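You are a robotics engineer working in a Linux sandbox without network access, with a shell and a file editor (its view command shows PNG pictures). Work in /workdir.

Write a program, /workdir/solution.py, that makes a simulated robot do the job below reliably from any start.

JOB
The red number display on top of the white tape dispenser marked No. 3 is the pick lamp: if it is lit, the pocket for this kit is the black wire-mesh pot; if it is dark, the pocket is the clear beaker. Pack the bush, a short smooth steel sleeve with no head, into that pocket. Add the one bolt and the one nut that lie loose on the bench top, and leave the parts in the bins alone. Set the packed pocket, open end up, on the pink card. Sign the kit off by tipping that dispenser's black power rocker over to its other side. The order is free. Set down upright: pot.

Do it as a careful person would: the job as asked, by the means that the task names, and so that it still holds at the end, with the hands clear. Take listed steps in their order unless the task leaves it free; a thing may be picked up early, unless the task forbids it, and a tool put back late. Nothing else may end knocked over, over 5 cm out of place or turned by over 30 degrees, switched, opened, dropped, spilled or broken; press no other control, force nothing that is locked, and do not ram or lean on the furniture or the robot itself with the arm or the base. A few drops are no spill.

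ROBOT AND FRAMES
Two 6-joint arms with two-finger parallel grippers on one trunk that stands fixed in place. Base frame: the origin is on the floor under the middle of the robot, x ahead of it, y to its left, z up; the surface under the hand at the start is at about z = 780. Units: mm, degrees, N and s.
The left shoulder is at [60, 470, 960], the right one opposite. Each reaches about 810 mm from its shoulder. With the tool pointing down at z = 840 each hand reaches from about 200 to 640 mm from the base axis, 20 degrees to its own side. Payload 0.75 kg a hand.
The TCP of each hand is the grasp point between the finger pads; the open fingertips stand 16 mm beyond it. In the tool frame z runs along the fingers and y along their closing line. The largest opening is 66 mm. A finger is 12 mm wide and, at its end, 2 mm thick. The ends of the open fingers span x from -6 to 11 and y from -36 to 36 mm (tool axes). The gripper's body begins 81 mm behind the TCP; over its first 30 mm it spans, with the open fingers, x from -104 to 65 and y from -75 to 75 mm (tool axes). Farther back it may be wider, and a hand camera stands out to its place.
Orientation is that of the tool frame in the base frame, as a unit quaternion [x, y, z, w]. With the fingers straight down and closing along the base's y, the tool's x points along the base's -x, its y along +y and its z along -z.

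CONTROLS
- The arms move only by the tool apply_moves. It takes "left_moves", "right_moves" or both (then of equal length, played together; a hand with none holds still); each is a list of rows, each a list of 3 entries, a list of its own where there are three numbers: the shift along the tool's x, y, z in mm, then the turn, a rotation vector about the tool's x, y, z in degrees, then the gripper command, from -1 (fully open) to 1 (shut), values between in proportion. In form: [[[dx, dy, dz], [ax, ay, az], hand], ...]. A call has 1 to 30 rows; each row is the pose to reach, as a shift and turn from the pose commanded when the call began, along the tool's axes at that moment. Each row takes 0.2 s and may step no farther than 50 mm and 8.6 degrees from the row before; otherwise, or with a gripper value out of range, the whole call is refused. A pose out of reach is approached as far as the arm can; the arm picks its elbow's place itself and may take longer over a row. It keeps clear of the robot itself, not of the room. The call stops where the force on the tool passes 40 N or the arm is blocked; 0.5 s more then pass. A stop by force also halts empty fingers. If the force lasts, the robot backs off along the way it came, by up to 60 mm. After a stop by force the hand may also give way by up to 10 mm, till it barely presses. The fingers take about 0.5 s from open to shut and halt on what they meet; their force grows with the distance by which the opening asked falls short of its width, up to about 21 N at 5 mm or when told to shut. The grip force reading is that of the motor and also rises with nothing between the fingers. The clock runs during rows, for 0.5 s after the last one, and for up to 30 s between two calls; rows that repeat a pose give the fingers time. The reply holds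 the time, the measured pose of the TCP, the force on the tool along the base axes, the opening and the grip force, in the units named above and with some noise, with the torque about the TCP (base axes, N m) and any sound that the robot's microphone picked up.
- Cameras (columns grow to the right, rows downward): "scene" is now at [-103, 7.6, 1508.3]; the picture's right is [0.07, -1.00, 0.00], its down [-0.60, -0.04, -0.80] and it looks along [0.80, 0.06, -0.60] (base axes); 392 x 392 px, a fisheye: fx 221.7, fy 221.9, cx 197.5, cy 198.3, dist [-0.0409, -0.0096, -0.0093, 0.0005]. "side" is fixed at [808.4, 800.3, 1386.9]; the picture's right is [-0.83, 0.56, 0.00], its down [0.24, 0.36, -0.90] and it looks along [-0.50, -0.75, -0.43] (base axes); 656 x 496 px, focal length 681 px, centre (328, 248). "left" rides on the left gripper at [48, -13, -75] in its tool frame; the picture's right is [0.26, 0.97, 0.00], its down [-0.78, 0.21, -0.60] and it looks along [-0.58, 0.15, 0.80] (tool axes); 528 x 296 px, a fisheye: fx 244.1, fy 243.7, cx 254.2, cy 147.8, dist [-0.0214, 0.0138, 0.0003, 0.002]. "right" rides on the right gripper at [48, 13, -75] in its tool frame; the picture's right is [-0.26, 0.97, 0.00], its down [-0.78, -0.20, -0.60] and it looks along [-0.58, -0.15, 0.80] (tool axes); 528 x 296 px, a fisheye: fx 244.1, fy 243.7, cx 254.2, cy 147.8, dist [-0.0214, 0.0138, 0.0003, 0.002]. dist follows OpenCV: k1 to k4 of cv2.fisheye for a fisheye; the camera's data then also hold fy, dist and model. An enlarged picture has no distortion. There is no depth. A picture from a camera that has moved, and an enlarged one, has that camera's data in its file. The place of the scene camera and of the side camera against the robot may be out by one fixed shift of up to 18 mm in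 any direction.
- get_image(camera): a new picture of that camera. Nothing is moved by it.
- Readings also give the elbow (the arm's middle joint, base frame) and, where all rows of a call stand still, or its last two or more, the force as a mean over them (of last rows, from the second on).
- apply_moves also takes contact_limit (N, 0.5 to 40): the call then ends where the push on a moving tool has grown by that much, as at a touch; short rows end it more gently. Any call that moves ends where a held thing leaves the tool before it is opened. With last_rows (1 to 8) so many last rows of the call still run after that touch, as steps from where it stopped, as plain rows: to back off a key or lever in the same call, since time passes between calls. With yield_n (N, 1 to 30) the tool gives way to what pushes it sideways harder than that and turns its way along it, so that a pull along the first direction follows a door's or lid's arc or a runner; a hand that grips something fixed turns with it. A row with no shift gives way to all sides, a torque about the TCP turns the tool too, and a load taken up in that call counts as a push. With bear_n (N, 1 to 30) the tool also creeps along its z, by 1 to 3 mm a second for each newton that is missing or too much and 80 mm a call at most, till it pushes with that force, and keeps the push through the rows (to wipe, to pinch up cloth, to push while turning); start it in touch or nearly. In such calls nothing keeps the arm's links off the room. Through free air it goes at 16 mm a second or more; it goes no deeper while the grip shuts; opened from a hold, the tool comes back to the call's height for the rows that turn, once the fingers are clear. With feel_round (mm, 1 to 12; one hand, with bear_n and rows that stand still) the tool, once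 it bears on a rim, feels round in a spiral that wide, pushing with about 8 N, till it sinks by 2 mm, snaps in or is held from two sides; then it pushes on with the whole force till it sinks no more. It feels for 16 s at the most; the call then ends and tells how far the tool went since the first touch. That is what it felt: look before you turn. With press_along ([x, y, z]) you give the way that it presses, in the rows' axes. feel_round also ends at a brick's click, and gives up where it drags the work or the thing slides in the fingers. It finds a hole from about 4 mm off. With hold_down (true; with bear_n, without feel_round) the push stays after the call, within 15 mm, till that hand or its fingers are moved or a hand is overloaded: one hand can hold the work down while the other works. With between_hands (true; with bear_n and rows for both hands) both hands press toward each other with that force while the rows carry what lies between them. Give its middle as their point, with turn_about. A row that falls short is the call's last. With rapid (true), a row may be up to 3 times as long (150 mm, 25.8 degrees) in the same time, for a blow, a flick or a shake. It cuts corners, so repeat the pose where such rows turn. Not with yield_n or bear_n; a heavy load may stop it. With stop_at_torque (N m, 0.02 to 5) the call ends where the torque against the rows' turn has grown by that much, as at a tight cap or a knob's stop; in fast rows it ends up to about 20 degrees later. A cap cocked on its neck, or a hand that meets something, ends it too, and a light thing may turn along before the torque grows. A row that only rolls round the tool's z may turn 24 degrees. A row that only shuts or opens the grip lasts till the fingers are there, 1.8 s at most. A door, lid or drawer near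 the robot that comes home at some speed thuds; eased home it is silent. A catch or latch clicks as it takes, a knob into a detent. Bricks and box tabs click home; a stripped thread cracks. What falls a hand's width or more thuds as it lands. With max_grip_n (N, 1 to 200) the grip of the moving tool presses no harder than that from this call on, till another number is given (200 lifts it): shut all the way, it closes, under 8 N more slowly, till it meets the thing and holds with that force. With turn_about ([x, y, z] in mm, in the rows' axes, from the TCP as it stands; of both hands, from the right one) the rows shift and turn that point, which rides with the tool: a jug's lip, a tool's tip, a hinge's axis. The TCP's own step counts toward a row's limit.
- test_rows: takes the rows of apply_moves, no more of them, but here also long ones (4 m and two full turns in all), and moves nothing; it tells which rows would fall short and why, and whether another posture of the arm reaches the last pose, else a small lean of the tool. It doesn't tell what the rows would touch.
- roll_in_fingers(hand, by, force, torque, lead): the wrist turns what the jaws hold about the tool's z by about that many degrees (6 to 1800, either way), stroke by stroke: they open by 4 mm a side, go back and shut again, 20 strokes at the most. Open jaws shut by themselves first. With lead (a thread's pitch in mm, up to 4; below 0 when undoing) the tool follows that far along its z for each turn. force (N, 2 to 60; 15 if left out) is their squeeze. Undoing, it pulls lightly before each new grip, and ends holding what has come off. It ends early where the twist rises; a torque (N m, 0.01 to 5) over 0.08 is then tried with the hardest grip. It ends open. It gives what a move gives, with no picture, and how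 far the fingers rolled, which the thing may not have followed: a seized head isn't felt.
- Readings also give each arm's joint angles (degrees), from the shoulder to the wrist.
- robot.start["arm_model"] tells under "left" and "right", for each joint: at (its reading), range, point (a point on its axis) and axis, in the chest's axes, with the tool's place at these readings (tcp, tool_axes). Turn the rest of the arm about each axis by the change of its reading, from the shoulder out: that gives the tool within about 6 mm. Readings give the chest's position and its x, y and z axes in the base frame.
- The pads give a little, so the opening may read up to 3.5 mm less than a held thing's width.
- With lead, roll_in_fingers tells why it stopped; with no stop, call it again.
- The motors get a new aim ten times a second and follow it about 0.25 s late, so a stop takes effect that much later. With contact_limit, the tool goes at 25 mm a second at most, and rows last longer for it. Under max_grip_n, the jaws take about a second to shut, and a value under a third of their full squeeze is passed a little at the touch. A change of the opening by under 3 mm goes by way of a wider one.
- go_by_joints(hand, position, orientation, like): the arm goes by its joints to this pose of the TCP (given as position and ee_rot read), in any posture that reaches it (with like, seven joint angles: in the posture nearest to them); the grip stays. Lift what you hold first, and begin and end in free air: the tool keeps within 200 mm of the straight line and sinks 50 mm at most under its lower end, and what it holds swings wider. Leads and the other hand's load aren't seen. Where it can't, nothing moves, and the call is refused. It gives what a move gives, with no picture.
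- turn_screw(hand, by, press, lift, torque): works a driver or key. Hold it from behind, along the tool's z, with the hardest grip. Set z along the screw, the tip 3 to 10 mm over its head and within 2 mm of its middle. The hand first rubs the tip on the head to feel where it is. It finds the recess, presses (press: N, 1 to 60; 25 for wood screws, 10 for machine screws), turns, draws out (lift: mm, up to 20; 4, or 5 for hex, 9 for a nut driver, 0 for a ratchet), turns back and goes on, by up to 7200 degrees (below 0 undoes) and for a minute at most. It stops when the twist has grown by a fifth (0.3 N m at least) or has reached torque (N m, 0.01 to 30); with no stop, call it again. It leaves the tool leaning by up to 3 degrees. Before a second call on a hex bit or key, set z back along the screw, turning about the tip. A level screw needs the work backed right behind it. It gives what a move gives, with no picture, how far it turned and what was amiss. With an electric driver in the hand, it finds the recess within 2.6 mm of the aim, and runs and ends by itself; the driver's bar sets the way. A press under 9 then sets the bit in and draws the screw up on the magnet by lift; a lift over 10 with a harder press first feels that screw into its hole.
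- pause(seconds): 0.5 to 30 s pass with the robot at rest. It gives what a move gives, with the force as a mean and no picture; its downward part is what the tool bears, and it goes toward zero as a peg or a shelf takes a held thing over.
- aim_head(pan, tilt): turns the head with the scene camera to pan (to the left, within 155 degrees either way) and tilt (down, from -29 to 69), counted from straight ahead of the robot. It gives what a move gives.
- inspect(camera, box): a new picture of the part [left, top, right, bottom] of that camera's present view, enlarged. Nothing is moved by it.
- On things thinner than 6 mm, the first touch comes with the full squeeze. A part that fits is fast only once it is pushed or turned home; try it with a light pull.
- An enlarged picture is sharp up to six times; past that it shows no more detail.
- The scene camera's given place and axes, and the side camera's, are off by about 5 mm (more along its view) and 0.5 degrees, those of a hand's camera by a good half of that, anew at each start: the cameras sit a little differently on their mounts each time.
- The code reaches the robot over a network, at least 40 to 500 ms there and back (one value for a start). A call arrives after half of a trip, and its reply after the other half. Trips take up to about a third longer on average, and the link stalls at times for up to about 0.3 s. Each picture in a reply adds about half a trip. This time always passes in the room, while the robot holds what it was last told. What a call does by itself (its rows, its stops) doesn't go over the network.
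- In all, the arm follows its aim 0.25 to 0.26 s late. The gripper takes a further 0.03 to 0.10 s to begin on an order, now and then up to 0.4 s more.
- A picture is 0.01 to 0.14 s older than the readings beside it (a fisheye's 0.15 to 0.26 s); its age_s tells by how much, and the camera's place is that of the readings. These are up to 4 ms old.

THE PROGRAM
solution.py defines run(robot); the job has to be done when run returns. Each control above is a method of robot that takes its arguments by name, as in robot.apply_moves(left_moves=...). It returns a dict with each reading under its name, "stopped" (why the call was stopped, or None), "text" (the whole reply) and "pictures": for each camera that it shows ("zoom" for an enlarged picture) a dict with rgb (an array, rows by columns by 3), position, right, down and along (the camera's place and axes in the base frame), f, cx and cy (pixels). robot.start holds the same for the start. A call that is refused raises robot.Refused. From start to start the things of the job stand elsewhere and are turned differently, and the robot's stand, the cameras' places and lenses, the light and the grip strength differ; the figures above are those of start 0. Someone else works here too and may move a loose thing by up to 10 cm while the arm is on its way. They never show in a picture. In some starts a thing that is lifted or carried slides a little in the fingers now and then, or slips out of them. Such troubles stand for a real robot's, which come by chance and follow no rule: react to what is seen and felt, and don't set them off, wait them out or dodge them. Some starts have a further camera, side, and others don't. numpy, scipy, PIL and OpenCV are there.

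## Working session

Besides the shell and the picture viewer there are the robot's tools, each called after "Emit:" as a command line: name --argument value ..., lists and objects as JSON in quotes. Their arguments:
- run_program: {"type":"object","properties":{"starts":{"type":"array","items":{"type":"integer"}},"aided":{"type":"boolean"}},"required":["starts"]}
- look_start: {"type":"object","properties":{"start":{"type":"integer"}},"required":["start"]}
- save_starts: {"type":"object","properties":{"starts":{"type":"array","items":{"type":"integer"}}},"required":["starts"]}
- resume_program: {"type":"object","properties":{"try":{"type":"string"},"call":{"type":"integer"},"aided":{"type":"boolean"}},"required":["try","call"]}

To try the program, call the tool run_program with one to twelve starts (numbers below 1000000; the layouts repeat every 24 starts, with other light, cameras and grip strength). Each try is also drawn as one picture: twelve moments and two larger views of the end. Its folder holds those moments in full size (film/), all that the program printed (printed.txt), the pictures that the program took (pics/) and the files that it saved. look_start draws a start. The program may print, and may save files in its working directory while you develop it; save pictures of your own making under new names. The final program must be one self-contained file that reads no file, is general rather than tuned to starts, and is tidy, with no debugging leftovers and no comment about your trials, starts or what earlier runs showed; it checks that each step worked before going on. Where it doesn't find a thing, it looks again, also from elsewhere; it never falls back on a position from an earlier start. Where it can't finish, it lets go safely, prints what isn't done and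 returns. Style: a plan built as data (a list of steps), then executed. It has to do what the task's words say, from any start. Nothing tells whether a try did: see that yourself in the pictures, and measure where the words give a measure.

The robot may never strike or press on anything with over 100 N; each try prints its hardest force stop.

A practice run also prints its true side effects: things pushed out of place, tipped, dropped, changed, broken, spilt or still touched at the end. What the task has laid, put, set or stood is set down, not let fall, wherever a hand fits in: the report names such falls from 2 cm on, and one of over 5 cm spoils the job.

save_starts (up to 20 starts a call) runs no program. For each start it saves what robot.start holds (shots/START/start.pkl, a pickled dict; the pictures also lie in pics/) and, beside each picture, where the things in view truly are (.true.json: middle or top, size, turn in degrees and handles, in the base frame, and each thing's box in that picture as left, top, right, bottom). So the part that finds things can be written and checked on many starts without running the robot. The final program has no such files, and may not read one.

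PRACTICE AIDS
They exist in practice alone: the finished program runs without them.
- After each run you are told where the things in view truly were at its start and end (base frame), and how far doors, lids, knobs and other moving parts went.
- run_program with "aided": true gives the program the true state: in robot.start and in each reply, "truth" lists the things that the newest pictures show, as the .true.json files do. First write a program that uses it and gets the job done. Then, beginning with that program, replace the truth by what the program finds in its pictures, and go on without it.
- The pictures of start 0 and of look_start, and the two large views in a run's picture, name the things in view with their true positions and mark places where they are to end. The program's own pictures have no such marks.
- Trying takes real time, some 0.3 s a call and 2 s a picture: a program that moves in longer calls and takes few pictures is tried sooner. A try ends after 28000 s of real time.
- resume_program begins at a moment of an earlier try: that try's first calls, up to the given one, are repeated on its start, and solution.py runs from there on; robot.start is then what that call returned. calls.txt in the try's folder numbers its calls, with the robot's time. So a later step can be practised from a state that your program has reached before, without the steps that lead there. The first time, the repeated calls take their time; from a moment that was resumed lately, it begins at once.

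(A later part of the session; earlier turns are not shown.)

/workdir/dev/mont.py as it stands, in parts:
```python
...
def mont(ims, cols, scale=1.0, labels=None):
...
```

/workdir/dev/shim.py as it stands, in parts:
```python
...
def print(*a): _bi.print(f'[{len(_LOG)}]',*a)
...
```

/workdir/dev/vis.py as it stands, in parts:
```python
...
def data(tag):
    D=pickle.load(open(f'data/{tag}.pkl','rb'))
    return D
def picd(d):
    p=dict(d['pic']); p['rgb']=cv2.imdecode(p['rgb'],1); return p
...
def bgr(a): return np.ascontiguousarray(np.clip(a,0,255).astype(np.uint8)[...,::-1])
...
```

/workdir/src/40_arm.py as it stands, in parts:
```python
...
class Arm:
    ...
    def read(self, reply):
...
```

```bash
cd /workdir && cat src/50_plan.py src/60_job.py dev/stub.py dev/shim.py
```

```text
# ---------------------------------------------------------------------------- planning

Post = namedtuple("Post", "xy radius top")
Grasp = namedtuple("Grasp", "cost side pose opening")
Hold = namedtuple("Hold", "cost side round turn")
Carry = namedtuple("Carry", "hold corners to_card")
Step = namedtuple("Step", "action side thing how")

TRAVEL = BENCH + 145.0
LOOK_BACK = 110.0
PINCH_DEPTH, PINCH_OPENING = 25.0, 26.0
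CARRY_LIFT, MOST_CUP_LEAN = 16.0, 20
ON_CARD = 16.0


def finger_points(opening, spare=0.0):
    """Points on one finger, from the point between the fingertips, in tool axes."""
    points = []
    for back in np.r_[0.0:20.0:4.0, 20.0:98.0:8.0]:
        near = min(FINGER_HALF + 0.17 * back + max(0.0, back - 50.0), 27.0) + spare
        far = min(FINGER_HALF + 0.37 * back, 31.0) + spare
        inner, outer = 0.1 * back - spare, min(1.0 + 0.45 * back, 27.0) + spare
        points += [(x, opening / 2 + y, -back) for x in np.linspace(-far, near, 4) for y in (inner, outer)]
    return np.array(points)


@lru_cache(maxsize=None)
def hand_points(side, opening):
    """Points on the outside of a hand, from the point between its fingertips, in tool axes."""
    points = [point for sign in (-1, 1) for point in finger_points(opening) * (1.0, sign, 1.0)]
    lens = 13.0 if side == "right" else -13.0
    blocks = [((-26, 20), (-76, 76), (-127, -97)),
              ((20, 62), (lens - 11, lens + 11), (-110, -88)),
              ((-140, -60), (-28, 28), (-160, -112)),
              ((-60, 32), (-30, 30), (-200, -108))]
    for block in blocks:
        ticks = [np.linspace(low, high, int((high - low) / 14) + 2) for low, high in block]
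        points += np.stack(np.meshgrid(*ticks), axis=-1).reshape(-1, 3).tolist()
    return np.array(points)


def part_posts(kind, found):
    if kind is NUT:
        return [Post(found.xy, 9.5, BENCH + kind.height)]
    spread = kind.length / 2 - 5.0
    return [Post(found.xy + along * heading(found.yaw), 10.0 if kind is BOLT else 6.0, BENCH + kind.height)
            for along in np.linspace(-spread, spread, 5)]


def cup_post(cup, xy):
    return Post(xy, cup.radius, BENCH + cup.height)


def clearance(side, pose, opening, posts, back):
    """The least gap between the hand and the posts or the tall things at the bench's back."""
    points = pose[:3] + hand_points(side, opening) @ tool_axes(pose).T
    gaps = [back - points[:, 0].max()]
    for post in posts:
        beside = np.linalg.norm(points[:, :2] - post.xy, axis=1) - post.radius
        gaps.append(np.maximum(beside, points[:, 2] - post.top).min())
    return min(gaps)


def look_pose(pose):
    """The pose drawn back along the fingers, from where the hand camera sees the work."""
    fingers = tool_axes(pose)[:, 2]
    return shifted(pose, fingers * LOOK_BACK / fingers[2])


def part_grasp(arm, kind, found, posts, back):
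    """The best way for this hand to take the part, or None."""
    chain, best = arm.chain, None
    for turn in np.arange(0.0, 360.0, min(kind.period, 180.0)):
        yaw = chain.near_yaw(found.yaw + turn, found.xy)
        for pitch, roll in product((0, 10, -10, 20, -20, 30, -30, 40), (0, 7, -7, 14, -14)):
            pose = make_pose(found.xy, BENCH, yaw, pitch * heading(yaw) + roll * heading(yaw + 90))
            cost = (0.25 * abs(pitch) + 0.7 * abs(roll) + 0.03 * abs(yaw - chain.azimuth(found.xy))
                    + 0.2 * max(0.0, chain.stretch(pose) - chain.COMFORTABLE))
            if (best and cost > best.cost) or not chain.reaches(pose):
                continue
            way = np.linspace(pose, chain.eased(look_pose(pose)), 3)
            for spare, penalty in ((24.0, 0.0), (14.0, 4.0)):
                opening = kind.grip + spare
                gap = min(clearance(arm.side, stage, opening, posts, back) for stage in way)
                total = cost + penalty + 1.5 * max(0.0, 12.0 - gap)
                if gap > 1.0 and (best is None or total < best.cost):
                    best = Grasp(total, arm.side, pose, opening)
    return best


def entry_pose(chain, cup, xy):
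    """The pose just over the cup's mouth from which a part is lowered in, or None."""
    azimuth = chain.azimuth(xy)
    pose = chain.eased(make_pose(xy, BENCH + cup.height + 12.0, azimuth, 5.0 * heading(azimuth)), 7)
    return pose if chain.SHORTEST < chain.stretch(pose) < chain.COMFORTABLE + 5.0 else None


def pinch_pose(chain, cup, xy, hold, lift=0.0, hanging=False):
    """The pose that pinches the cup's wall on the side nearest the shoulder.

    The hand leans outward only as far as the reach asks. A cup that hangs from the fingers
    leans with them, so its foot then lies beyond the fingertips.
    """
    outward, wall = chain.azimuth(xy) + hold.round, cup.height - PINCH_DEPTH
    for lean in range(MOST_CUP_LEAN + 1):
        slant = np.radians(lean)
        inward = cup.radius - 2.0 + np.sin(slant) * (wall if hanging else -0.4 * PINCH_DEPTH)
        pose = make_pose(xy - inward * heading(outward), BENCH + wall * np.cos(slant * hanging),
                         outward + hold.turn, lean * heading(outward))
        if chain.stretch(shifted(pose, (0.0, 0.0, CARRY_LIFT))) < chain.COMFORTABLE + 0.8 * lean:
            break
    return shifted(pose, (0.0, 0.0, lift))


def cup_hold(arm, cup, start, goal, posts, back):
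    """The best way for this hand to hold the cup on its way from start to goal, or None."""
    chain, best = arm.chain, None
    for round_, turn in product((0, 25, -25, 50, -50), (90, -90)):
        hold = Hold(0.1 * abs(round_), arm.side, round_, turn)
        if best and hold.cost > best.cost:
            continue
        poses = [pinch_pose(chain, cup, start, hold), pinch_pose(chain, cup, goal, hold, hanging=True)]
        if not all(chain.reaches(shifted(pose, (0.0, 0.0, CARRY_LIFT))) for pose in poses):
            continue
        leans = [np.linalg.norm(pose[4:]) for pose in poses]
        gap = min(clearance(arm.side, pose, PINCH_OPENING, posts, back) for pose in poses)
        cost = hold.cost + 0.8 * leans[0] + 0.25 * leans[1] ** 2 + 1.5 * max(0.0, 12.0 - gap)
        if gap > 1.0 and (best is None or cost < best.cost):
            best = hold._replace(cost=cost)
    return best


def room_along(corners, posts, front):
    """The least gap between a line through these corners and the posts or the bench's edge."""
    line = np.vstack([np.linspace(a, b, 24) for a, b in zip(corners, corners[1:])])
    gaps = np.min([line[:, 0] - front] + [np.linalg.norm(line - post.xy, axis=1) - post.radius
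                                          for post in posts], axis=0)
    return gaps.min() if gaps.min() < min(gaps[0], gaps[-1]) - 1.0 else np.inf


def route(chain, start, goal, radius, posts, front):
    """A short way for a thing of this radius that passes the posts; and its cost."""
    middle, across = (start + goal) / 2, heading(bearing(goal - start) + 90.0)
    farthest = max(distance(xy, chain.shoulder) for xy in (start, goal, chain.shoulder + (480, 0, 0)))
    options = []
    for along, aside in product((0.0, -0.25, 0.25), (0, 30, -30, 60, -60, 100, -100, 140, -140)):
        corner = middle + along * (goal - start) + aside * across
        if distance(corner, chain.shoulder) <= farthest:
            squeeze = max(0.0, radius + 14.0 - room_along([start, corner, goal], posts, front))
            options.append((squeeze + 0.02 * abs(aside), [corner, goal]))
    return min(options, key=lambda option: option[0])


class Planner:
    """Turns a survey of the bench into the list of steps that is left to do."""

    def __init__(self, arms, survey, pocket):
        self.arms, self.survey, self.pocket = arms, survey, pocket
        self.place = survey.cups[pocket]
        self.loose = dict(survey.parts)
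        self.steps = []

    def posts(self, without=None):
        cups = {**self.survey.cups, self.pocket: self.place}
        return ([cup_post(cup, xy) for cup, xy in cups.items() if cup is not without]
                + [post for kind, found in self.loose.items() if kind is not without
                   for post in part_posts(kind, found)])

    def packers(self, xy):
        return {side for side, arm in self.arms.items()
                if entry_pose(arm.chain, self.pocket, xy) is not None}

    def grasps(self, kind, sides, posts):
        grasps = (part_grasp(self.arms[side], kind, self.loose[kind], posts, self.survey.back)
                  for side in sides)
        return [grasp for grasp in grasps if grasp]

    def add_packing(self):
        """Packs every part that one hand can bring to the pocket where it now stands."""
        while True:
            options = [(grasp, kind) for kind in self.loose
                       for grasp in self.grasps(kind, self.packers(self.place), self.posts(kind))]
            if not options:
                return
            grasp, kind = min(options, key=lambda option: option[0].cost)
            self.steps += [Step("take", grasp.side, kind, grasp), Step("pack", grasp.side, kind, None)]
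            del self.loose[kind]

    def free_places(self):
        survey, posts = self.survey, self.posts(self.pocket)
        known = [survey.card.xy[1]] + [post.xy[1] for post in self.posts()]
        for xy in product(np.arange(survey.front + 65.0, survey.back - 150.0, 25.0),
                          np.arange(min(known), max(known) + 1.0, 25.0)):
            if (all(distance(xy, post.xy) > post.radius + self.pocket.radius + 40.0 for post in posts)
                    and distance(xy, self.place) > 40.0):
                yield np.array(xy)

    def add_carry(self):
        """Carries the pocket to the card, or to a place from where the job can go on."""
        cup, card, posts = self.pocket, self.survey.card.xy, self.posts(self.pocket)
        takers = [{grasp.side for grasp in self.grasps(kind, SIDES, [])} for kind in self.loose]
        finishers = [arm for arm in self.arms.values() if cup_hold(arm, cup, card, card, posts, self.survey.back)]

        def work_left(xy):
            packers = self.packers(xy)
            stranded = sum(not sides & packers for sides in takers)
            if xy is card:
                return 200.0 * stranded
            reach = min((distance(xy, arm.chain.shoulder) for arm in finishers), default=0.0)
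            reach = max([reach - 30.0] + [min(distance(xy, self.arms[side].chain.shoulder) for side in sides)
                                          for sides in takers if sides])
            return 200.0 * stranded + 40.0 + 0.5 * max(0.0, reach - 500.0) + 0.02 * distance(xy, self.place)

        goals = [card] * (distance(self.place, card) > ON_CARD) + list(self.free_places())
        best = None
        for goal in sorted(goals, key=work_left)[:60]:
            if best and work_left(goal) > best[0]:
                break
            for arm in self.arms.values():
                hold = cup_hold(arm, cup, self.place, goal, posts, self.survey.back)
                if hold:
                    detour, corners = route(arm.chain, self.place, goal, cup.radius, posts, self.survey.front)
                    cost = work_left(goal) + hold.cost + detour
                    if best is None or cost < best[0]:
                        best = (cost, Step("carry", arm.side, cup, Carry(hold, corners, goal is card)))
        if best:
            self.steps.append(best[1])
            self.place = best[1].how.corners[-1]
        return bool(best)

    def kit_done(self):
        return not self.loose and distance(self.place, self.survey.card.xy) <= ON_CARD

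    def plan(self, held, may_sign):
        for side, kind in held.items():
            self.steps.append(Step("pack" if side in self.packers(self.place) else "lay", side, kind, None))
        self.add_packing()
        for _ in range(3):
            if self.kit_done() or not self.add_carry():
                break
            self.add_packing()
        if may_sign and self.kit_done():
            side = min(SIDES, key=lambda s: distance(self.survey.rocker, self.arms[s].chain.shoulder))
            self.steps.append(Step("tip", side, ROCKER, None))
        return self.steps


# ---------------------------------------------------------------------------- the job

class Job:
    """Carries out the steps of a plan and keeps track of what is done."""

    def __init__(self, robot):
        self.arms = {side: Arm(robot, side) for side in SIDES}
        self.eyes = Eyes(robot, self.arms)
        self.survey = None
        self.lit_at_first = None
        self.pocket = None
        self.place = None
        self.held = {}
        self.packed = set()

    def prepare(self):
        for arm in self.arms.values():
            arm.move(arm.home)
            arm.set_opening(0.0)
        self.eyes.prepare()

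    def make_plan(self):
        self.survey = self.eyes.survey([kind for kind in KINDS if kind not in self.held.values()])
        if self.pocket is None:
            self.lit_at_first = self.survey.lit
            self.pocket = POT if self.survey.lit else BEAKER
        self.place = self.survey.cups[self.pocket]
        self.packed -= set(self.survey.parts)
        whole = self.packed | set(self.survey.parts) | set(self.held.values()) == set(KINDS)
        unsigned = self.survey.lit == self.lit_at_first
        return Planner(self.arms, self.survey, self.pocket).plan(self.held, whole and unsigned)

    def execute(self, step):
        note("step", step=(step.action, step.side, step.thing.name))
        for side, arm in self.arms.items():
            if side != step.side:
                self.park(arm)
        getattr(self, step.action)(self.arms[step.side], step.thing, step.how)

    # Moving about

    def rise(self, arm):
        if arm.pose[2] < TRAVEL - 10.0:
            arm.move(arm.chain.eased(at_height(arm.pose, TRAVEL)))

    def travel(self, arm, pose):
        """Goes above everything to the pose, turning the hand well clear of the bench's back."""
        self.rise(arm)
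        ends = [arm.pose, arm.chain.eased(at_height(pose, max(pose[2], TRAVEL)))]
        corners = []
        if abs(pose[3] - arm.pose[3]) > 15.0:
            corners = [shifted(end, (min(0.0, self.survey.back - 170.0 - end[0]),)) for end in ends]
        arm.move(*corners, ends[1], pose)

    def park(self, arm):
        """Clears the head's view: the empty hand goes home, a part stays low over the bench."""
        if arm.side in self.held:
            aside = arm.pose[:2] - 170.0 * heading(arm.chain.azimuth(arm.pose))
            aside[0] = max(aside[0], self.survey.front + 70.0)
            if arm.side == "left":
                aside[1] = min(aside[1], self.survey.rocker[1] - 40.0)
            self.travel(arm, make_pose(aside, TRAVEL, arm.chain.azimuth(aside)))
        elif distance(arm.pose, arm.home) > 30.0 or arm.pose[2] < arm.home[2] - 40.0:
            self.travel(arm, arm.home)

    def still_holds(self, arm, kind):
        if not 0.55 * kind.grip < arm.opening < kind.grip + 9.5:
            self.held.pop(arm.side, None)
            raise Setback(f"the {kind.name} is not in the {arm.side} hand")

    # The steps

    def aimed_at(self, arm, kind, pose, reach):
        """The grasp's pose, put right by what the hand camera sees of the part."""
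        found = self.eyes.part_from_hand(arm, kind, pose[:2], reach)
        if found is None:
            raise Setback(f"the {kind.name} is not where it was seen")
        turn = wrapped(found.yaw - pose[3], min(kind.period, 180.0))
        if abs(turn) > 30.0:
            raise Setback(f"the {kind.name} has been turned")
        return shifted(pose, (*(found.xy - pose[:2]), 0.0, turn))

    def take(self, arm, kind, grasp):
        pose = grasp.pose
        arm.set_opening(grasp.opening)
        self.travel(arm, arm.chain.eased(look_pose(pose)))
        pose = self.aimed_at(arm, kind, pose, 30.0)
        arm.move(pose + 0.27 * (look_pose(pose) - pose))
        for _ in range(3):
            pose = self.aimed_at(arm, kind, pose, 14.0)
            arm.settle(pose + 0.15 * (look_pose(pose) - pose))
            ground = BENCH + 0.12 * np.linalg.norm(pose[4:])
            arm.move(at_height(pose, ground + 9.0), step=4.0)
            arm.touch_down(ground)
            pose = self.aimed_at(arm, kind, pose, 14.0)
            along, across = (pose[:2] - arm.pose[:2]) @ heading([pose[3], pose[3] + 90.0]).T
            if abs(along) < 3.0 and abs(across) < min(6.0, (grasp.opening - kind.grip) / 2 - 2.0):
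                break
            arm.move(shifted(arm.pose, 0.2 * (look_pose(pose) - pose)), step=10.0)
        self.held[arm.side] = kind
        arm.set_opening(0.0, rows=4)
        self.still_holds(arm, kind)
        self.eyes.watch(arm, "shut")
        arm.move(shifted(arm.pose, 0.2 * (look_pose(pose) - pose)), step=6.0)
        self.still_holds(arm, kind)
        arm.move(arm.chain.eased(look_pose(pose)))
        self.still_holds(arm, kind)

    def centre_of(self, arm, cup, near, reach):
        xy = self.eyes.cup_from_hand(arm, cup, near, reach)
        if xy is None:
            raise Setback(f"the {cup.name} is not where it was seen")
        return xy

    def pack(self, arm, kind, _):
        cup, rim = self.pocket, BENCH + self.pocket.height
        entry = entry_pose(arm.chain, cup, self.place)
        if entry is None:
            raise Setback(f"the {cup.name} is out of the {arm.side} hand's reach")
        over = arm.chain.eased(at_height(entry, TRAVEL))
        self.travel(arm, over)
        self.still_holds(arm, kind)
        entry[:2] = self.centre_of(arm, cup, entry[:2], 30.0)
        arm.settle(entry)
        entry[:2] = self.centre_of(arm, cup, entry[:2], 12.0)
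        if distance(entry, arm.pose) > 2.0:
            arm.settle(entry)
        self.still_holds(arm, kind)
        deep = at_height(entry, rim - (34.0 if kind is NUT else 40.0))
        if not arm.lower(deep) and arm.pose[2] > rim - 15.0:
            raise Setback(f"the {kind.name} does not go into the {cup.name}")
        self.still_holds(arm, kind)
        arm.set_opening(arm.opening + 6.0)
        del self.held[arm.side]
        arm.move(at_height(entry, rim - 22.0), step=8.0)
        arm.set_opening(0.0)
        if arm.opening > 3.0:
            self.held[arm.side] = kind
            raise Setback(f"the {kind.name} has stayed in the hand")
        arm.move(entry, step=12.0)
        self.eyes.steel_inside(arm, cup, entry[:2])
        self.packed.add(kind)

    def lay(self, arm, kind, _):
        planner = Planner(self.arms, self.survey, self.pocket)
        spots = [xy for xy in planner.free_places() if distance(xy, self.place) > 130.0
                 and distance(xy, arm.chain.shoulder) < 530.0]
        xy = min(spots, key=lambda xy: max(distance(xy, a.chain.shoulder) for a in self.arms.values()))
        pose = make_pose(xy, BENCH, arm.chain.azimuth(xy))
        self.travel(arm, at_height(pose, BENCH + 25.0))
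        arm.touch_down(BENCH + 4.0)
        arm.set_opening(kind.grip + 14.0)
        del self.held[arm.side]
        raise Setback(f"the {kind.name} was laid down for the other hand")

    def carry(self, arm, cup, how):
        def pinch(xy, lift=0.0, hanging=False):
            return pinch_pose(arm.chain, cup, xy, how.hold, lift, hanging)

        arm.set_opening(PINCH_OPENING)
        self.travel(arm, arm.chain.eased(pinch(self.place, PINCH_DEPTH + 47.0)))
        xy = self.centre_of(arm, cup, self.place, 30.0)
        arm.settle(pinch(xy, PINCH_DEPTH + 12.0))
        xy = self.centre_of(arm, cup, xy, 12.0)
        if not arm.lower(pinch(xy)):
            raise Setback(f"the fingers do not go over the {cup.name}'s rim")
        arm.set_opening(0.0)
        if not 0.9 < arm.opening < 8.0:
            arm.set_opening(PINCH_OPENING)
            raise Setback(f"the {cup.name} is not in the {arm.side} hand")
        bias = xy - self.place
        goal = how.corners[-1] + bias
        arm.settle(shifted(arm.pose, (0.0, 0.0, CARRY_LIFT)), within=2.5, step=6.0)
        self.eyes.watch(arm, "lifted")
        for corner in how.corners:
            arm.move(pinch(corner + bias, CARRY_LIFT, True), step=14.0)
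        self.eyes.watch(arm, "arrived")
        arm.move(pinch(goal, 8.0, True), step=4.0)
        arm.touch_down(pinch(goal, 2.0, True)[2])
        self.eyes.watch(arm, "down")
        arm.set_opening(PINCH_OPENING)
        arm.move(pinch(goal, 0.0), pinch(goal, PINCH_DEPTH + 12.0), step=10.0)
        self.eyes.watch(arm, "left")
        self.place = how.corners[-1]

    def tip(self, arm, switch, _):
        raised = np.array([0.0, -switch.half if self.lit_at_first else switch.half])
        rocker = self.survey.rocker
        azimuth = arm.chain.azimuth(rocker)
        stance = arm.chain.eased(make_pose(rocker, switch.top + 10.0, azimuth + np.copysign(160.0, azimuth),
                                           30.0 * heading(azimuth)), 20)

        def pressing(rocker, back=0.0, lift=0.0):
            pose = np.r_[rocker + raised, switch.top + lift, stance[3:]]
            return shifted(pose, -tool_axes(pose) @ (-5.3, 0.0, back))

        arm.set_opening(0.0)
        self.travel(arm, at_height(pressing(rocker, 150.0), 1060.0))
        for back, reach in ((70.0, 25.0), (40.0, 10.0)):
            arm.settle(pressing(rocker, back, 6.0), step=14.0)
            rocker = self.eyes.rocker_from_hand(arm, rocker, reach)
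            if rocker is None:
                raise Setback("the rocker is not where it was seen")
        arm.settle(pressing(rocker, 0.0, 12.0), within=1.2, step=6.0)
        for force in (4.0, 4.0, 5.0):
            arm.bear_down(force)
            if "click" in arm.heard:
                break
        arm.move(pressing(rocker, 10.0, 15.0), pressing(rocker, 60.0, 15.0), step=14.0)
        self.eyes.rocker_from_hand(arm, rocker, 5.0)
        arm.move(at_height(pressing(rocker, 150.0), 1060.0))

    def recover(self):
        for side, arm in self.arms.items():
            for _ in range(3):
                if arm.opening < 3.0:
                    self.held.pop(side, None)
                try:
                    self.park(arm)
                    break
                except Setback as setback:
                    print(setback)


def run(robot):
    job = Job(robot)
    job.prepare()
    for _ in range(8):
        steps = job.make_plan()
        if not steps:
            break
        try:
            for step in steps:
                job.execute(step)
        except Setback as setback:
            print(setback)
        job.recover()

np.set_printoptions(precision=1,suppress=True,linewidth=200)
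NAMES={BUSH:'steel spacer',BOLT:'bolt',NUT:'nut',POT:'pen pot',BEAKER:'lab beaker'}
class Eyes:
    def __init__(s,robot,arms):
        s.robot,s.arms,s.T=robot,arms,{}; s.upd(robot.start)
    def upd(s,r): s.T.update({t['name']:t for t in r['truth']}); return r
    def get(s,cam,tag,**k):
        if cam in s.arms: k.update(pose=s.arms[cam].pose,opening=s.arms[cam].opening)
        note(tag,**k); return Picture(s.upd(s.robot.get_image(camera=cam))['pictures'][cam])
    def zoom(s,cam,box,tag,**k):
        if cam in s.arms: k.update(pose=s.arms[cam].pose,opening=s.arms[cam].opening)
        note(tag,**k); s.upd(s.robot.inspect(camera=cam,box=box))
    def hand(s,arm):
        p=Picture(s.robot.start['pictures'][arm.side]); R=Rotation.from_quat(s.robot.start[arm.side+'_ee_rot']).as_matrix()
        M=arm.axes@R.T; p.position=arm.tcp+M@(p.position-s.robot.start[arm.side+'_position']); p.axes=M@p.axes; return p
    def prepare(s):
        s.robot.aim_head(pan=0,tilt=48); s.sc=s.get('scene','overview')
        for side,a in s.arms.items(): s.zoom(side,s.hand(a).box_round(a.pose[:3],25),'fingers')
    def P(s,n): return np.array(s.T[n]['centre'][:2])
    def survey(s,kinds):
        for y in (260,30,-200,-430): s.zoom('scene',s.sc.box_round(np.array([410,y,790.]),165),'tile')
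        sw=s.P('third dispenser power switch'); s.zoom('scene',s.sc.box_round(np.array([660,200,935.]),200),'back'); s.zoom('scene',s.sc.box_round(np.r_[sw-(0,50),935],120),'dispenser')
        cups={POT:s.P('pen pot')}
        if 'lab beaker' in s.T: cups[BEAKER]=s.P('lab beaker')
        parts={k:Found(s.P(NAMES[k]),s.T[NAMES[k]]['yaw'],1) for k in kinds if distance(s.P(NAMES[k]),cups[POT])>38 and s.T[NAMES[k]]['centre'][2]>770}
        return Survey(sw[0]-415,sw[0]-20,sw,s.T['third dispenser power switch']['now']>0,Found(s.P('index card'),0,1),cups,parts)
    def part_from_hand(s,arm,kind,near,reach):
        s.zoom(arm.side,s.hand(arm).box_round(np.r_[near,785],reach+kind.length/2+8),'part',kind=kind.name,near=near,reach=reach)
        n=NAMES[kind]; return Found(s.P(n),s.T[n]['yaw'],1) if distance(s.P(n),near)<reach else None
    def cup_from_hand(s,arm,cup,near,reach):
        s.get(arm.side,'cup',near=near,reach=reach); n=NAMES[cup]; return s.P(n) if distance(s.P(n),near)<reach else None
    def steel_inside(s,arm,cup,xy): s.zoom(arm.side,s.hand(arm).box_round(np.r_[xy,785],50),'inside',near=xy)
    def rocker_from_hand(s,arm,near,reach):
        s.zoom(arm.side,s.hand(arm).box_round(np.r_[near-(0,10),938],50),'rocker',near=near,reach=reach); return s.P('third dispenser power switch')
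    def watch(s,arm,tag):
        if tag in('shut','arrived','left'): s.get(arm.side,tag)
        if tag=='arrived': s.zoom('scene',s.sc.box_round(np.r_[s.P('pen pot'),790],150),'arrived')
    def switch(s,arm):
        s.get(arm.side,'press'); return s.T['third dispenser power switch']['now']


# ---- development shim: logs every call
import pickle as _pk, time as _tm, builtins as _bi, traceback as _tb
_LOG=[]
class _Logged:
    def __init__(s,robot): s._r=robot; s.Refused=robot.Refused; s.start=robot.start; s._add('start',{},robot.start)
    def _add(s,name,k,r):
        r=dict(r); r['pictures']={c:{**p,'rgb':cv2.imencode('.png',p['rgb'])[1]} for c,p in r.get('pictures',{}).items()}
        _LOG.append((name,k,r))
    def __getattr__(s,name):
        def call(**k):
            r=getattr(s._r,name)(**k); s._add(name,k,r); return r
        return call
def note(tag,**k): _LOG.append(('note',{'tag':tag,**k},{}))
def print(*a): _bi.print(f'[{len(_LOG)}]',*a)
_run=run
def run(robot):
    try: _run(_Logged(robot))
    finally: _pk.dump(_LOG,open('log.pkl','wb'))
```

```bash
cd /workdir && cat dev/vis.py dev/sv.py dev/mkdata.py dev/logs.py dev/showlog.py dev/moves.py dev/t21.py dev/t15.py dev/t11.py
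```

```text
import sys,pickle,glob,time; sys.path.insert(0,'dev')
from mont import mont
import numpy as np, cv2
np.set_printoptions(precision=2,suppress=True,linewidth=200)
exec(compile(''.join(open(f).read() for f in sorted(glob.glob('src/[0-9]*.py'))),'src','exec'))
def data(tag):
    D=pickle.load(open(f'data/{tag}.pkl','rb'))
    return D
def picd(d):
    p=dict(d['pic']); p['rgb']=cv2.imdecode(p['rgb'],1); return p
NAMES={'bush':'steel spacer','bolt':'bolt','nut':'nut','pot':'pen pot','beaker':'lab beaker'}
KIND={k.name:k for k in KINDS}
def bgr(a): return np.ascontiguousarray(np.clip(a,0,255).astype(np.uint8)[...,::-1])
def grey(a,lo=0,hi=1): return np.clip((a-lo)/(hi-lo)*255,0,255).astype(np.uint8)
def raw_top(p,c,half,z,grain):
    t=np.arange(-half,half+grain/2,grain); xy=np.asarray(c)[:2]+np.stack(np.meshgrid(t,t),-1)
    uv=p.project(np.dstack([xy,np.full(xy.shape[:2],z)])).astype(np.float32)
    return cv2.remap(p.rgb,uv,None,cv2.INTER_LINEAR)
exec(open('dev/vis.py').read())
cv2.setNumThreads(1)
def surveys(first='011'):
    D=[d for d in data('tile') if d['run']>=first]; G=[]
    for d in D:
        if G and G[-1][-1]['run']==d['run'] and d['i']-G[-1][-1]['i']<=2: G[-1].append(d)
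        else: G.append([d])
    return G
def C(T,n): return np.array(T[n]['centre'][:2])
class FakeArm:
    def __init__(s,d):
        s.side=d['cam']; st=d['state']; s.tcp=np.array(st[s.side+'_position']); s.axes=Rotation.from_quat(st[s.side+'_ee_rot']).as_matrix()
        s.opening=st[s.side+'_opening']; s.pose=np.r_[s.tcp+s.axes@TIP,0,0,0]
import os
ERR=pickle.load(open('data/err.pkl','rb')) if os.path.exists('data/err.pkl') else {}
def handpic(d):
    p=Picture(picd(d)); a=FakeArm(d); p.position-=a.axes@ERR.get((d['run'],d['cam']),np.zeros(3))
    for f in fingers_of(a,76,1.0): p.hide(f)
    return p,a
import sys,glob,pickle; sys.path.insert(0,'dev')
from logs import *
D=[]
for run in sorted(glob.glob('runs/*')):
    try: L=load(run)
    except Exception: continue
    if int(run[5:8])<int(sys.argv[1]): continue
    T={t['name']:t for t in L[0][2].get('truth',[])}
    tag={'tag':''}; state=L[0][2]; sv=0
    for i,(n,k,r) in enumerate(L):
        if n=='note':
            tag=k; continue
        T={**T,**{t['name']:t for t in r.get('truth',[])}}
        if 'left_position' in r: state=r
        if n in('get_image','inspect'):
            D.append(dict(run=run[5:],i=i,tag=tag['tag'],note=tag,cam=k['camera'],pic=list(r['pictures'].values())[0],T=T,seen=[t['name'] for t in r.get('truth',[])],
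                          state={a:b for a,b in state.items() if a not in('pictures','truth','text','arm_model')}))
pickle.dump(D,open(sys.argv[2],'wb'))
import collections
print(collections.Counter((d['tag'],d['cam'][0]) for d in D))
import pickle, cv2, numpy as np, glob, re
def load(run):
    if not run.startswith('runs'): run='runs/'+run
    return pickle.load(open(run+'/log.pkl','rb'))
def pic_of(r):
    p=dict(list(r['pictures'].values())[0]); p['rgb']=cv2.imdecode(p['rgb'],1); return p
def tagged(L):
    tag=None; state=None
    for i,(n,k,r) in enumerate(L):
        if n=='note': tag=k
        elif 'left_position' in r: state=r
        if n in('get_image','inspect'): yield i,(tag or {'tag':''}),k,r,state
import sys,re; sys.path.insert(0,'dev')
from logs import *; from mont import mont
ims=[];lb=[]
for run in sys.argv[1].split(','):
  for i,t,k,r,s in tagged(load(run)):
    name=f"{i} {t['tag']} {k['camera'][0]}"
    if re.search(sys.argv[2],name): ims.append(pic_of(r)['rgb'][...,::-1]); lb.append(name)
cv2.imwrite(sys.argv[5] if len(sys.argv)>5 else 'view/a.png',mont(ims,int(sys.argv[3]),float(sys.argv[4]),lb))
import sys; sys.path.insert(0,'dev')
from logs import *
from scipy.spatial.transform import Rotation as R
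np.set_printoptions(precision=1,suppress=True,linewidth=200)
L=load(sys.argv[1])
for i in range(int(sys.argv[2]),min(len(L),int(sys.argv[3]))):
    n,k,r=L[i]
    if n=='note': print(i,'--',k['tag']); continue
    if n in('apply_moves','go_by_joints'):
        s=k.get('hand') or ('left' if 'left_moves' in k else 'right')
        A=R.from_quat(r[s+'_ee_rot']).as_matrix(); tip=r[s+'_position']+A@[3,0,16]
        print(i,s[0],len(k.get(s+'_moves',[])),k.get('contact_limit',''),tip,'F',np.array(r[s+'_ft_force']),'o',r[s+'_opening'],(r['stopped'] or '')[:70].replace('the force on the tool',''),r.get('heard',''))
exec(open('dev/sv.py').read())
ims=[];lb=[]
S={}
for g in surveys():
    if g[0]['run'] not in S:
        P=joined([Picture(picd(d)) for d in g]); S[g[0]['run']]=card_seen(P,C(g[-1]['T'],'index card'),(40,40)).xy-C(g[-1]['T'],'index card')
for d in data('arrived'):
    if d['cam']!='scene': continue
    p=Picture(picd(d)); t=d['T']['pen pot']; lift=t['centre'][2]-829; c=np.array(t['centre'][:2])
    v,s=ring_scores(p,POT.foot._replace(height=6+16),c+S[d['run']],30,1.0,(1.0,)); f=v.peak(s); s[np.linalg.norm(v.places-f.xy,axis=-1)<8]=0
    k=card_seen(p,C(d['T'],'index card'),(40,40))
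    w=TopView(p,f.xy,80,802,0.7); im=bgr(w.rgb*1.3); cv2.circle(im,(114,114),int(41/.7),(0,0,255))
    cv2.putText(im,'%d %d t%d l%d'%(*(f.xy-c-S[d['run']]),t['tilt'],lift),(4,40),0,.55,(0,255,255),2)
    cv2.putText(im,'card %.2f %d %d'%(k.score,*(k.xy-C(d['T'],'index card')-S[d['run']])),(4,220),0,.55,(0,255,255),2)
    ims.append(im); lb.append('%s %.2f %.2f'%(d['run'][-2:],f.score,s.max()))
cv2.imwrite('view/a.png',mont(ims,8,1,lb))
exec(open('dev/sv.py').read())
if sys.argv[1]=='0':
    rows=[]
    for d in data('part'):
        if d['run']<'011': continue
        t0=time.time(); p,a=handpic(d); kind=KIND[d['note']['kind']]; t=d['T'][NAMES[kind.name]]
        fs=sorted(parts_seen(p,kind,d['note']['near'],d['note']['reach']+6,3),key=lambda f:-f.score)
        f=fs[0] if fs else Found(np.zeros(2),0,0); sec=max([g.score for g in fs[1:] if distance(g.xy,f.xy)>6]+[0])
        rows.append((d['run'],d['i'],kind.name,a.pose[2],f.score,sec,*(f.xy-t['centre'][:2]),wrapped(f.yaw-t['yaw'],kind.period),time.time()-t0,distance(d['note']['near'],t['centre'])))
    for k in KINDS:
        for lo,hi in((860,999),(797,860),(0,797)):
            X=np.array([r[4:10] for r in rows if r[2]==k.name and lo<=r[3]<hi and r[10]<10])
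            print(k.name,lo,len(X),'score',np.percentile(X[:,0],[0,10,50]),'2nd',X[:,1].max().round(2),'err',np.percentile(np.hypot(X[:,2],X[:,3]),[50,100]),'yaw',np.abs(X[:,4]).max().round(),'t',X[:,5].mean().round(2))
    for r in rows:
        if r[4]<0.3 or r[10]>10 or abs(r[8])>12: print(r[:3],np.array(r[3:]))
else:
    rows=[]
    for d in data('cup'):
        if d['run']<'011': continue
        p,a=handpic(d); c=C(d['T'],'pen pot'); f=rim_seen(p,POT,d['note']['near'],40)
        v,s=ring_scores(p,POT.rim,d['note']['near'],40,0.7,SCALES); s[np.linalg.norm(v.places-f.xy,axis=-1)<12]=0
        rows.append((f.score,s.max(),*(f.xy-c),distance(c,d['note']['near'])))
        if f.score<0.2 or distance(f.xy,c)>16 or rows[-1][-1]>15: print('cup',d['run'],d['i'],np.array(rows[-1]))
    X=np.array(rows); X=X[X[:,4]<15]; print('cup',len(X),np.percentile(X[:,0],[0,5,50]),X[:,1].max(),(X[:,0]/X[:,1]).min(),np.percentile(np.hypot(X[:,2],X[:,3]),[50,100]))
    seen=set()
    for g in surveys():
        T=g[-1]['T']; loose=[k for k in KINDS if distance(C(T,NAMES[k.name]),C(T,'pen pot'))>38 and T[NAMES[k.name]]['centre'][2]<795]
        key=(g[0]['run'],len(loose))
        if key in seen: continue
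        seen.add(key); t0=time.time(); P=joined([Picture(picd(d)) for d in g])
        cups={c:cup_seen(P,c,(420,-100),(240,500)).xy for c in CUPS}
        finds=[(k,f) for k in KINDS for x in(315,525) for y in(320,110,-100,-310,-520) for f in parts_seen(P,k,np.array([x,y]),108)]
        parts=loose_parts(finds,cups); off=cups[POT]-C(T,'pen pot'); s=''
        for k in KINDS:
            if k in loose and k in parts: s+=f" {k.name} {parts[k].score:.2f} e{distance(parts[k].xy-off,C(T,NAMES[k.name])):.0f} y{wrapped(parts[k].yaw-T[NAMES[k.name]]['yaw'],k.period):.0f}"
            elif k in loose: s+=f" {k.name} MISSED {C(T,NAMES[k.name])-C(T,'pen pot')}"
            elif k in parts: s+=f" {k.name} FALSE {parts[k]}"
        rest=[f.score for k,f in finds if all(distance(f.xy-off,C(T,NAMES[q.name]))>q.length/2+12 for q in loose)]
        if s or max(rest)>0.3: print(key,s,f'rest {max(rest):.2f} {time.time()-t0:.0f}s',flush=True)
exec(open('dev/sv.py').read())
G=surveys()
for g in G[int(sys.argv[1])::2]:
    t0=time.time(); P=joined([Picture(picd(d)) for d in g]); T=g[-1]['T']
    s=f"{g[0]['run']} {g[0]['i']:3d} "
    card=card_seen(P,(420,-100),(220,480)); off=card.xy-C(T,'index card')
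    s+=f"card {card.score:.2f} {off} {wrapped(card.yaw-T['index card']['yaw'],180):4.0f} "
    for cup in CUPS:
        f=cup_seen(P,cup,(420,-100),(240,500)); n=NAMES[cup.name]
        s+=f"{cup.name} {f.score:.2f} {f.xy-C(T,n)-off if n in T else None} "
        view, foot = ring_scores(P, cup.foot, (420,-100), np.add((240,500), 20.0 - max(cup.foot.radii)), 1.0)
        _, rim = ring_scores(P, cup.rim, (420,-100), np.add((240,500), 20.0 - max(cup.rim.radii)), 1.0)
        m=np.sqrt(np.maximum(foot,0)*np.maximum(cv2.dilate(rim,np.ones((9,9))),0)); m[np.linalg.norm(view.places-f.xy,axis=-1)<15]=0
        s+=f"(2nd {m.max():.2f}) "
    print(s,f'{time.time()-t0:.1f}s',flush=True)
```

```bash
cd /workdir && sed -i "s/if d\['cam'\]!='scene': continue/if d['cam']!='scene' or d['run']<'011': continue/" dev/t21.py && timeout 500 python3 dev/t21.py
```

```text
(no output)
```

View /workdir/view/a.png

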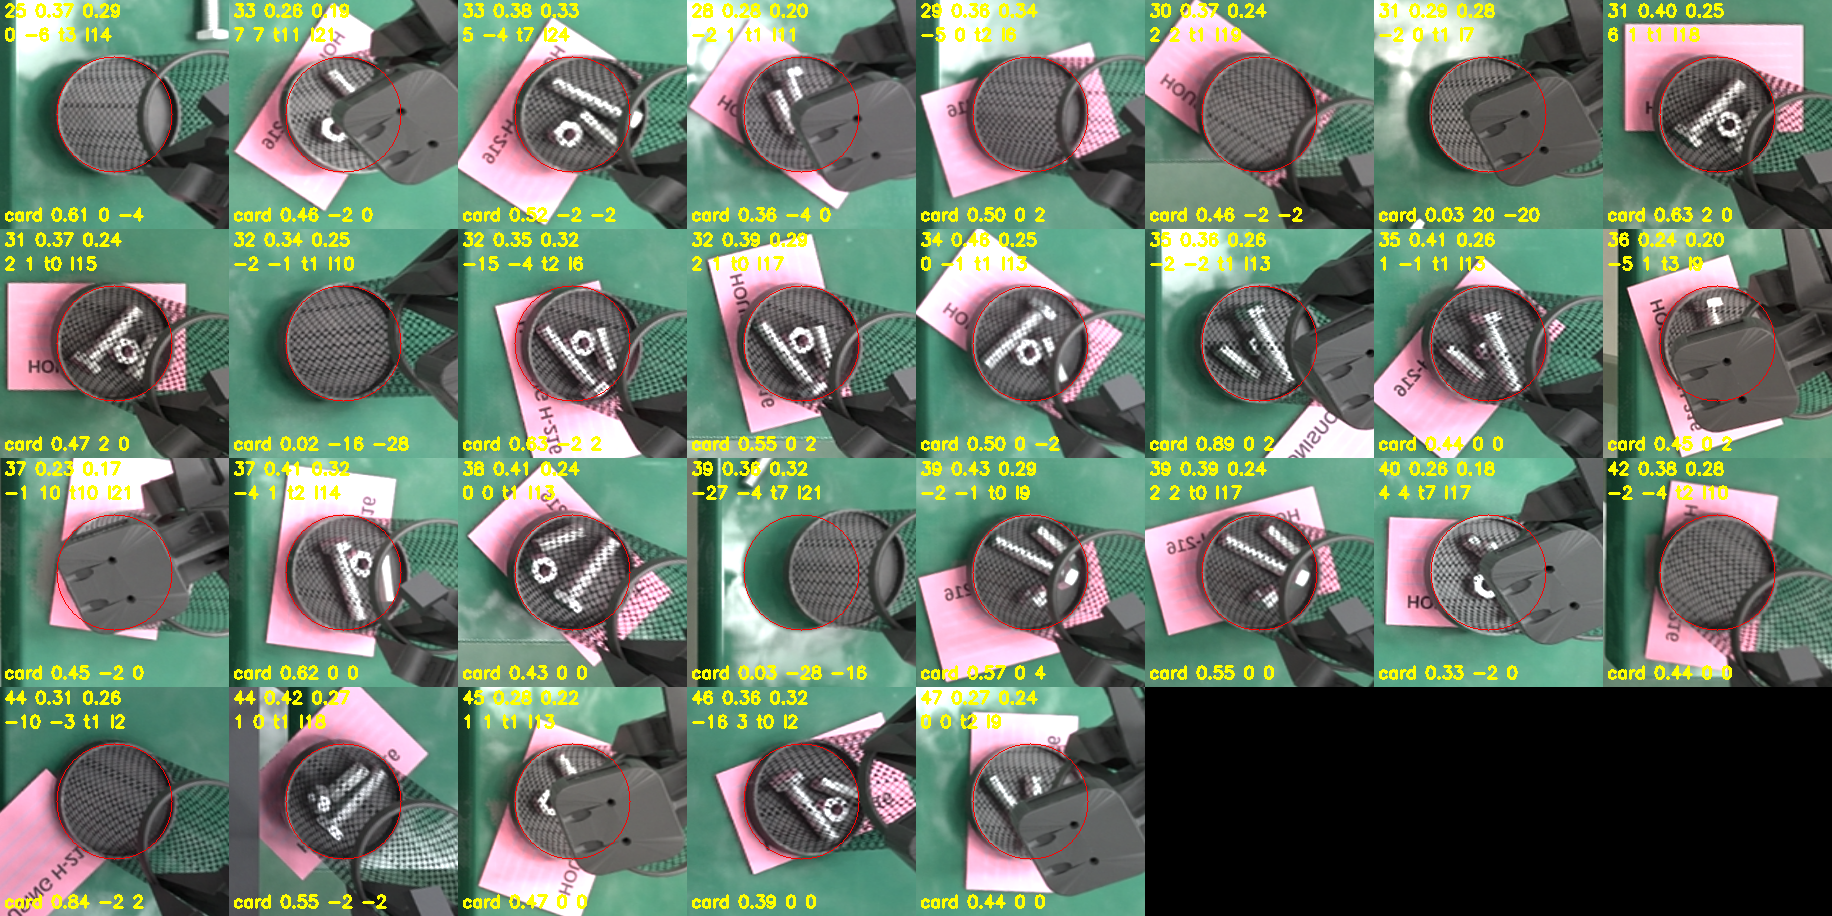

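View /workdir/start0/pics/000_side.png

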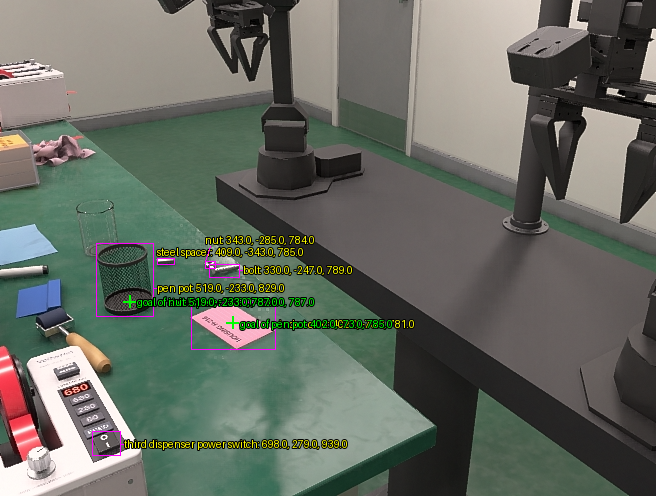

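```bash
cd /workdir && cat > dev/t22.py <<'E'
exec(open('dev/sv.py').read())
ims=[];lb=[]
for d in data('overview')[-9::4]:
    ims.append(cv2.resize(bgr(picd(d)['rgb']),None,fx=1.5,fy=1.5)); lb.append(d['run'])
for d in data('back')[-9::4]:
    im=bgr(picd(d)['rgb']); print(im.shape); ims.append(cv2.resize(im,(588,588))); lb.append(d['run'])
cv2.imwrite('view/a.png',mont(ims,3,1,lb))
E
python3 dev/t22.py; cat dev/t12.py dev/track.py
```

```text
(392, 392, 3)
(392, 392, 3)
(392, 392, 3)
exec(open('dev/sv.py').read())
n='third dispenser power switch'
if sys.argv[1]=='0':
  for tag in('back','dispenser'):
    out=[]
    for d in data(tag):
        if d['run']<'011': continue
        p=Picture(picd(d)); f=panel_seen(p,(660,200),(150,200)); e=f.xy-C(d['T'],n)
        out.append((f.score,*e,f.yaw,display_lit(p,f)==(d['T'][n]['now']>0)))
    out=np.array(out); print(tag,len(out),out.min(0),np.median(out,0),out.max(0))
  out=[panel_seen(joined([Picture(picd(d)) for d in g]),(420,-100),(150,300)).score for g in surveys()[::4]]; print('no panel',max(out))
else:
  ims=[];lb=[]
  for d in data('rocker'):
    t0=time.time(); p=Picture(picd(d)); f=rocker_seen(p,C(d['T'],n),25)
    v=TopView(p,f.xy,24,ROCKER.top,0.3); im=bgr(v.rgb); cv2.drawMarker(im,(80,80),(0,0,255),0,8)
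    ims.append(im); lb.append('%.2f %d'%(f.score,f.yaw))
  print(time.time()-t0)
  cv2.imwrite('view/a.png',mont(ims,11,1,lb))
import sys; sys.path.insert(0,'dev')
from logs import *
last={}
for i,t,k,r,s in tagged(load(sys.argv[1])):
    out=[]
    for x in r['truth']:
        if re.search(sys.argv[2],x['name']):
            v=(*x['centre'],x.get('yaw'),x.get('tilt'))
            if last.get(x['name'])!=v: out.append((x['name'][-5:],*map(int,v))); last[x['name']]=v
    if out: print(i,t['tag'],*out)
```

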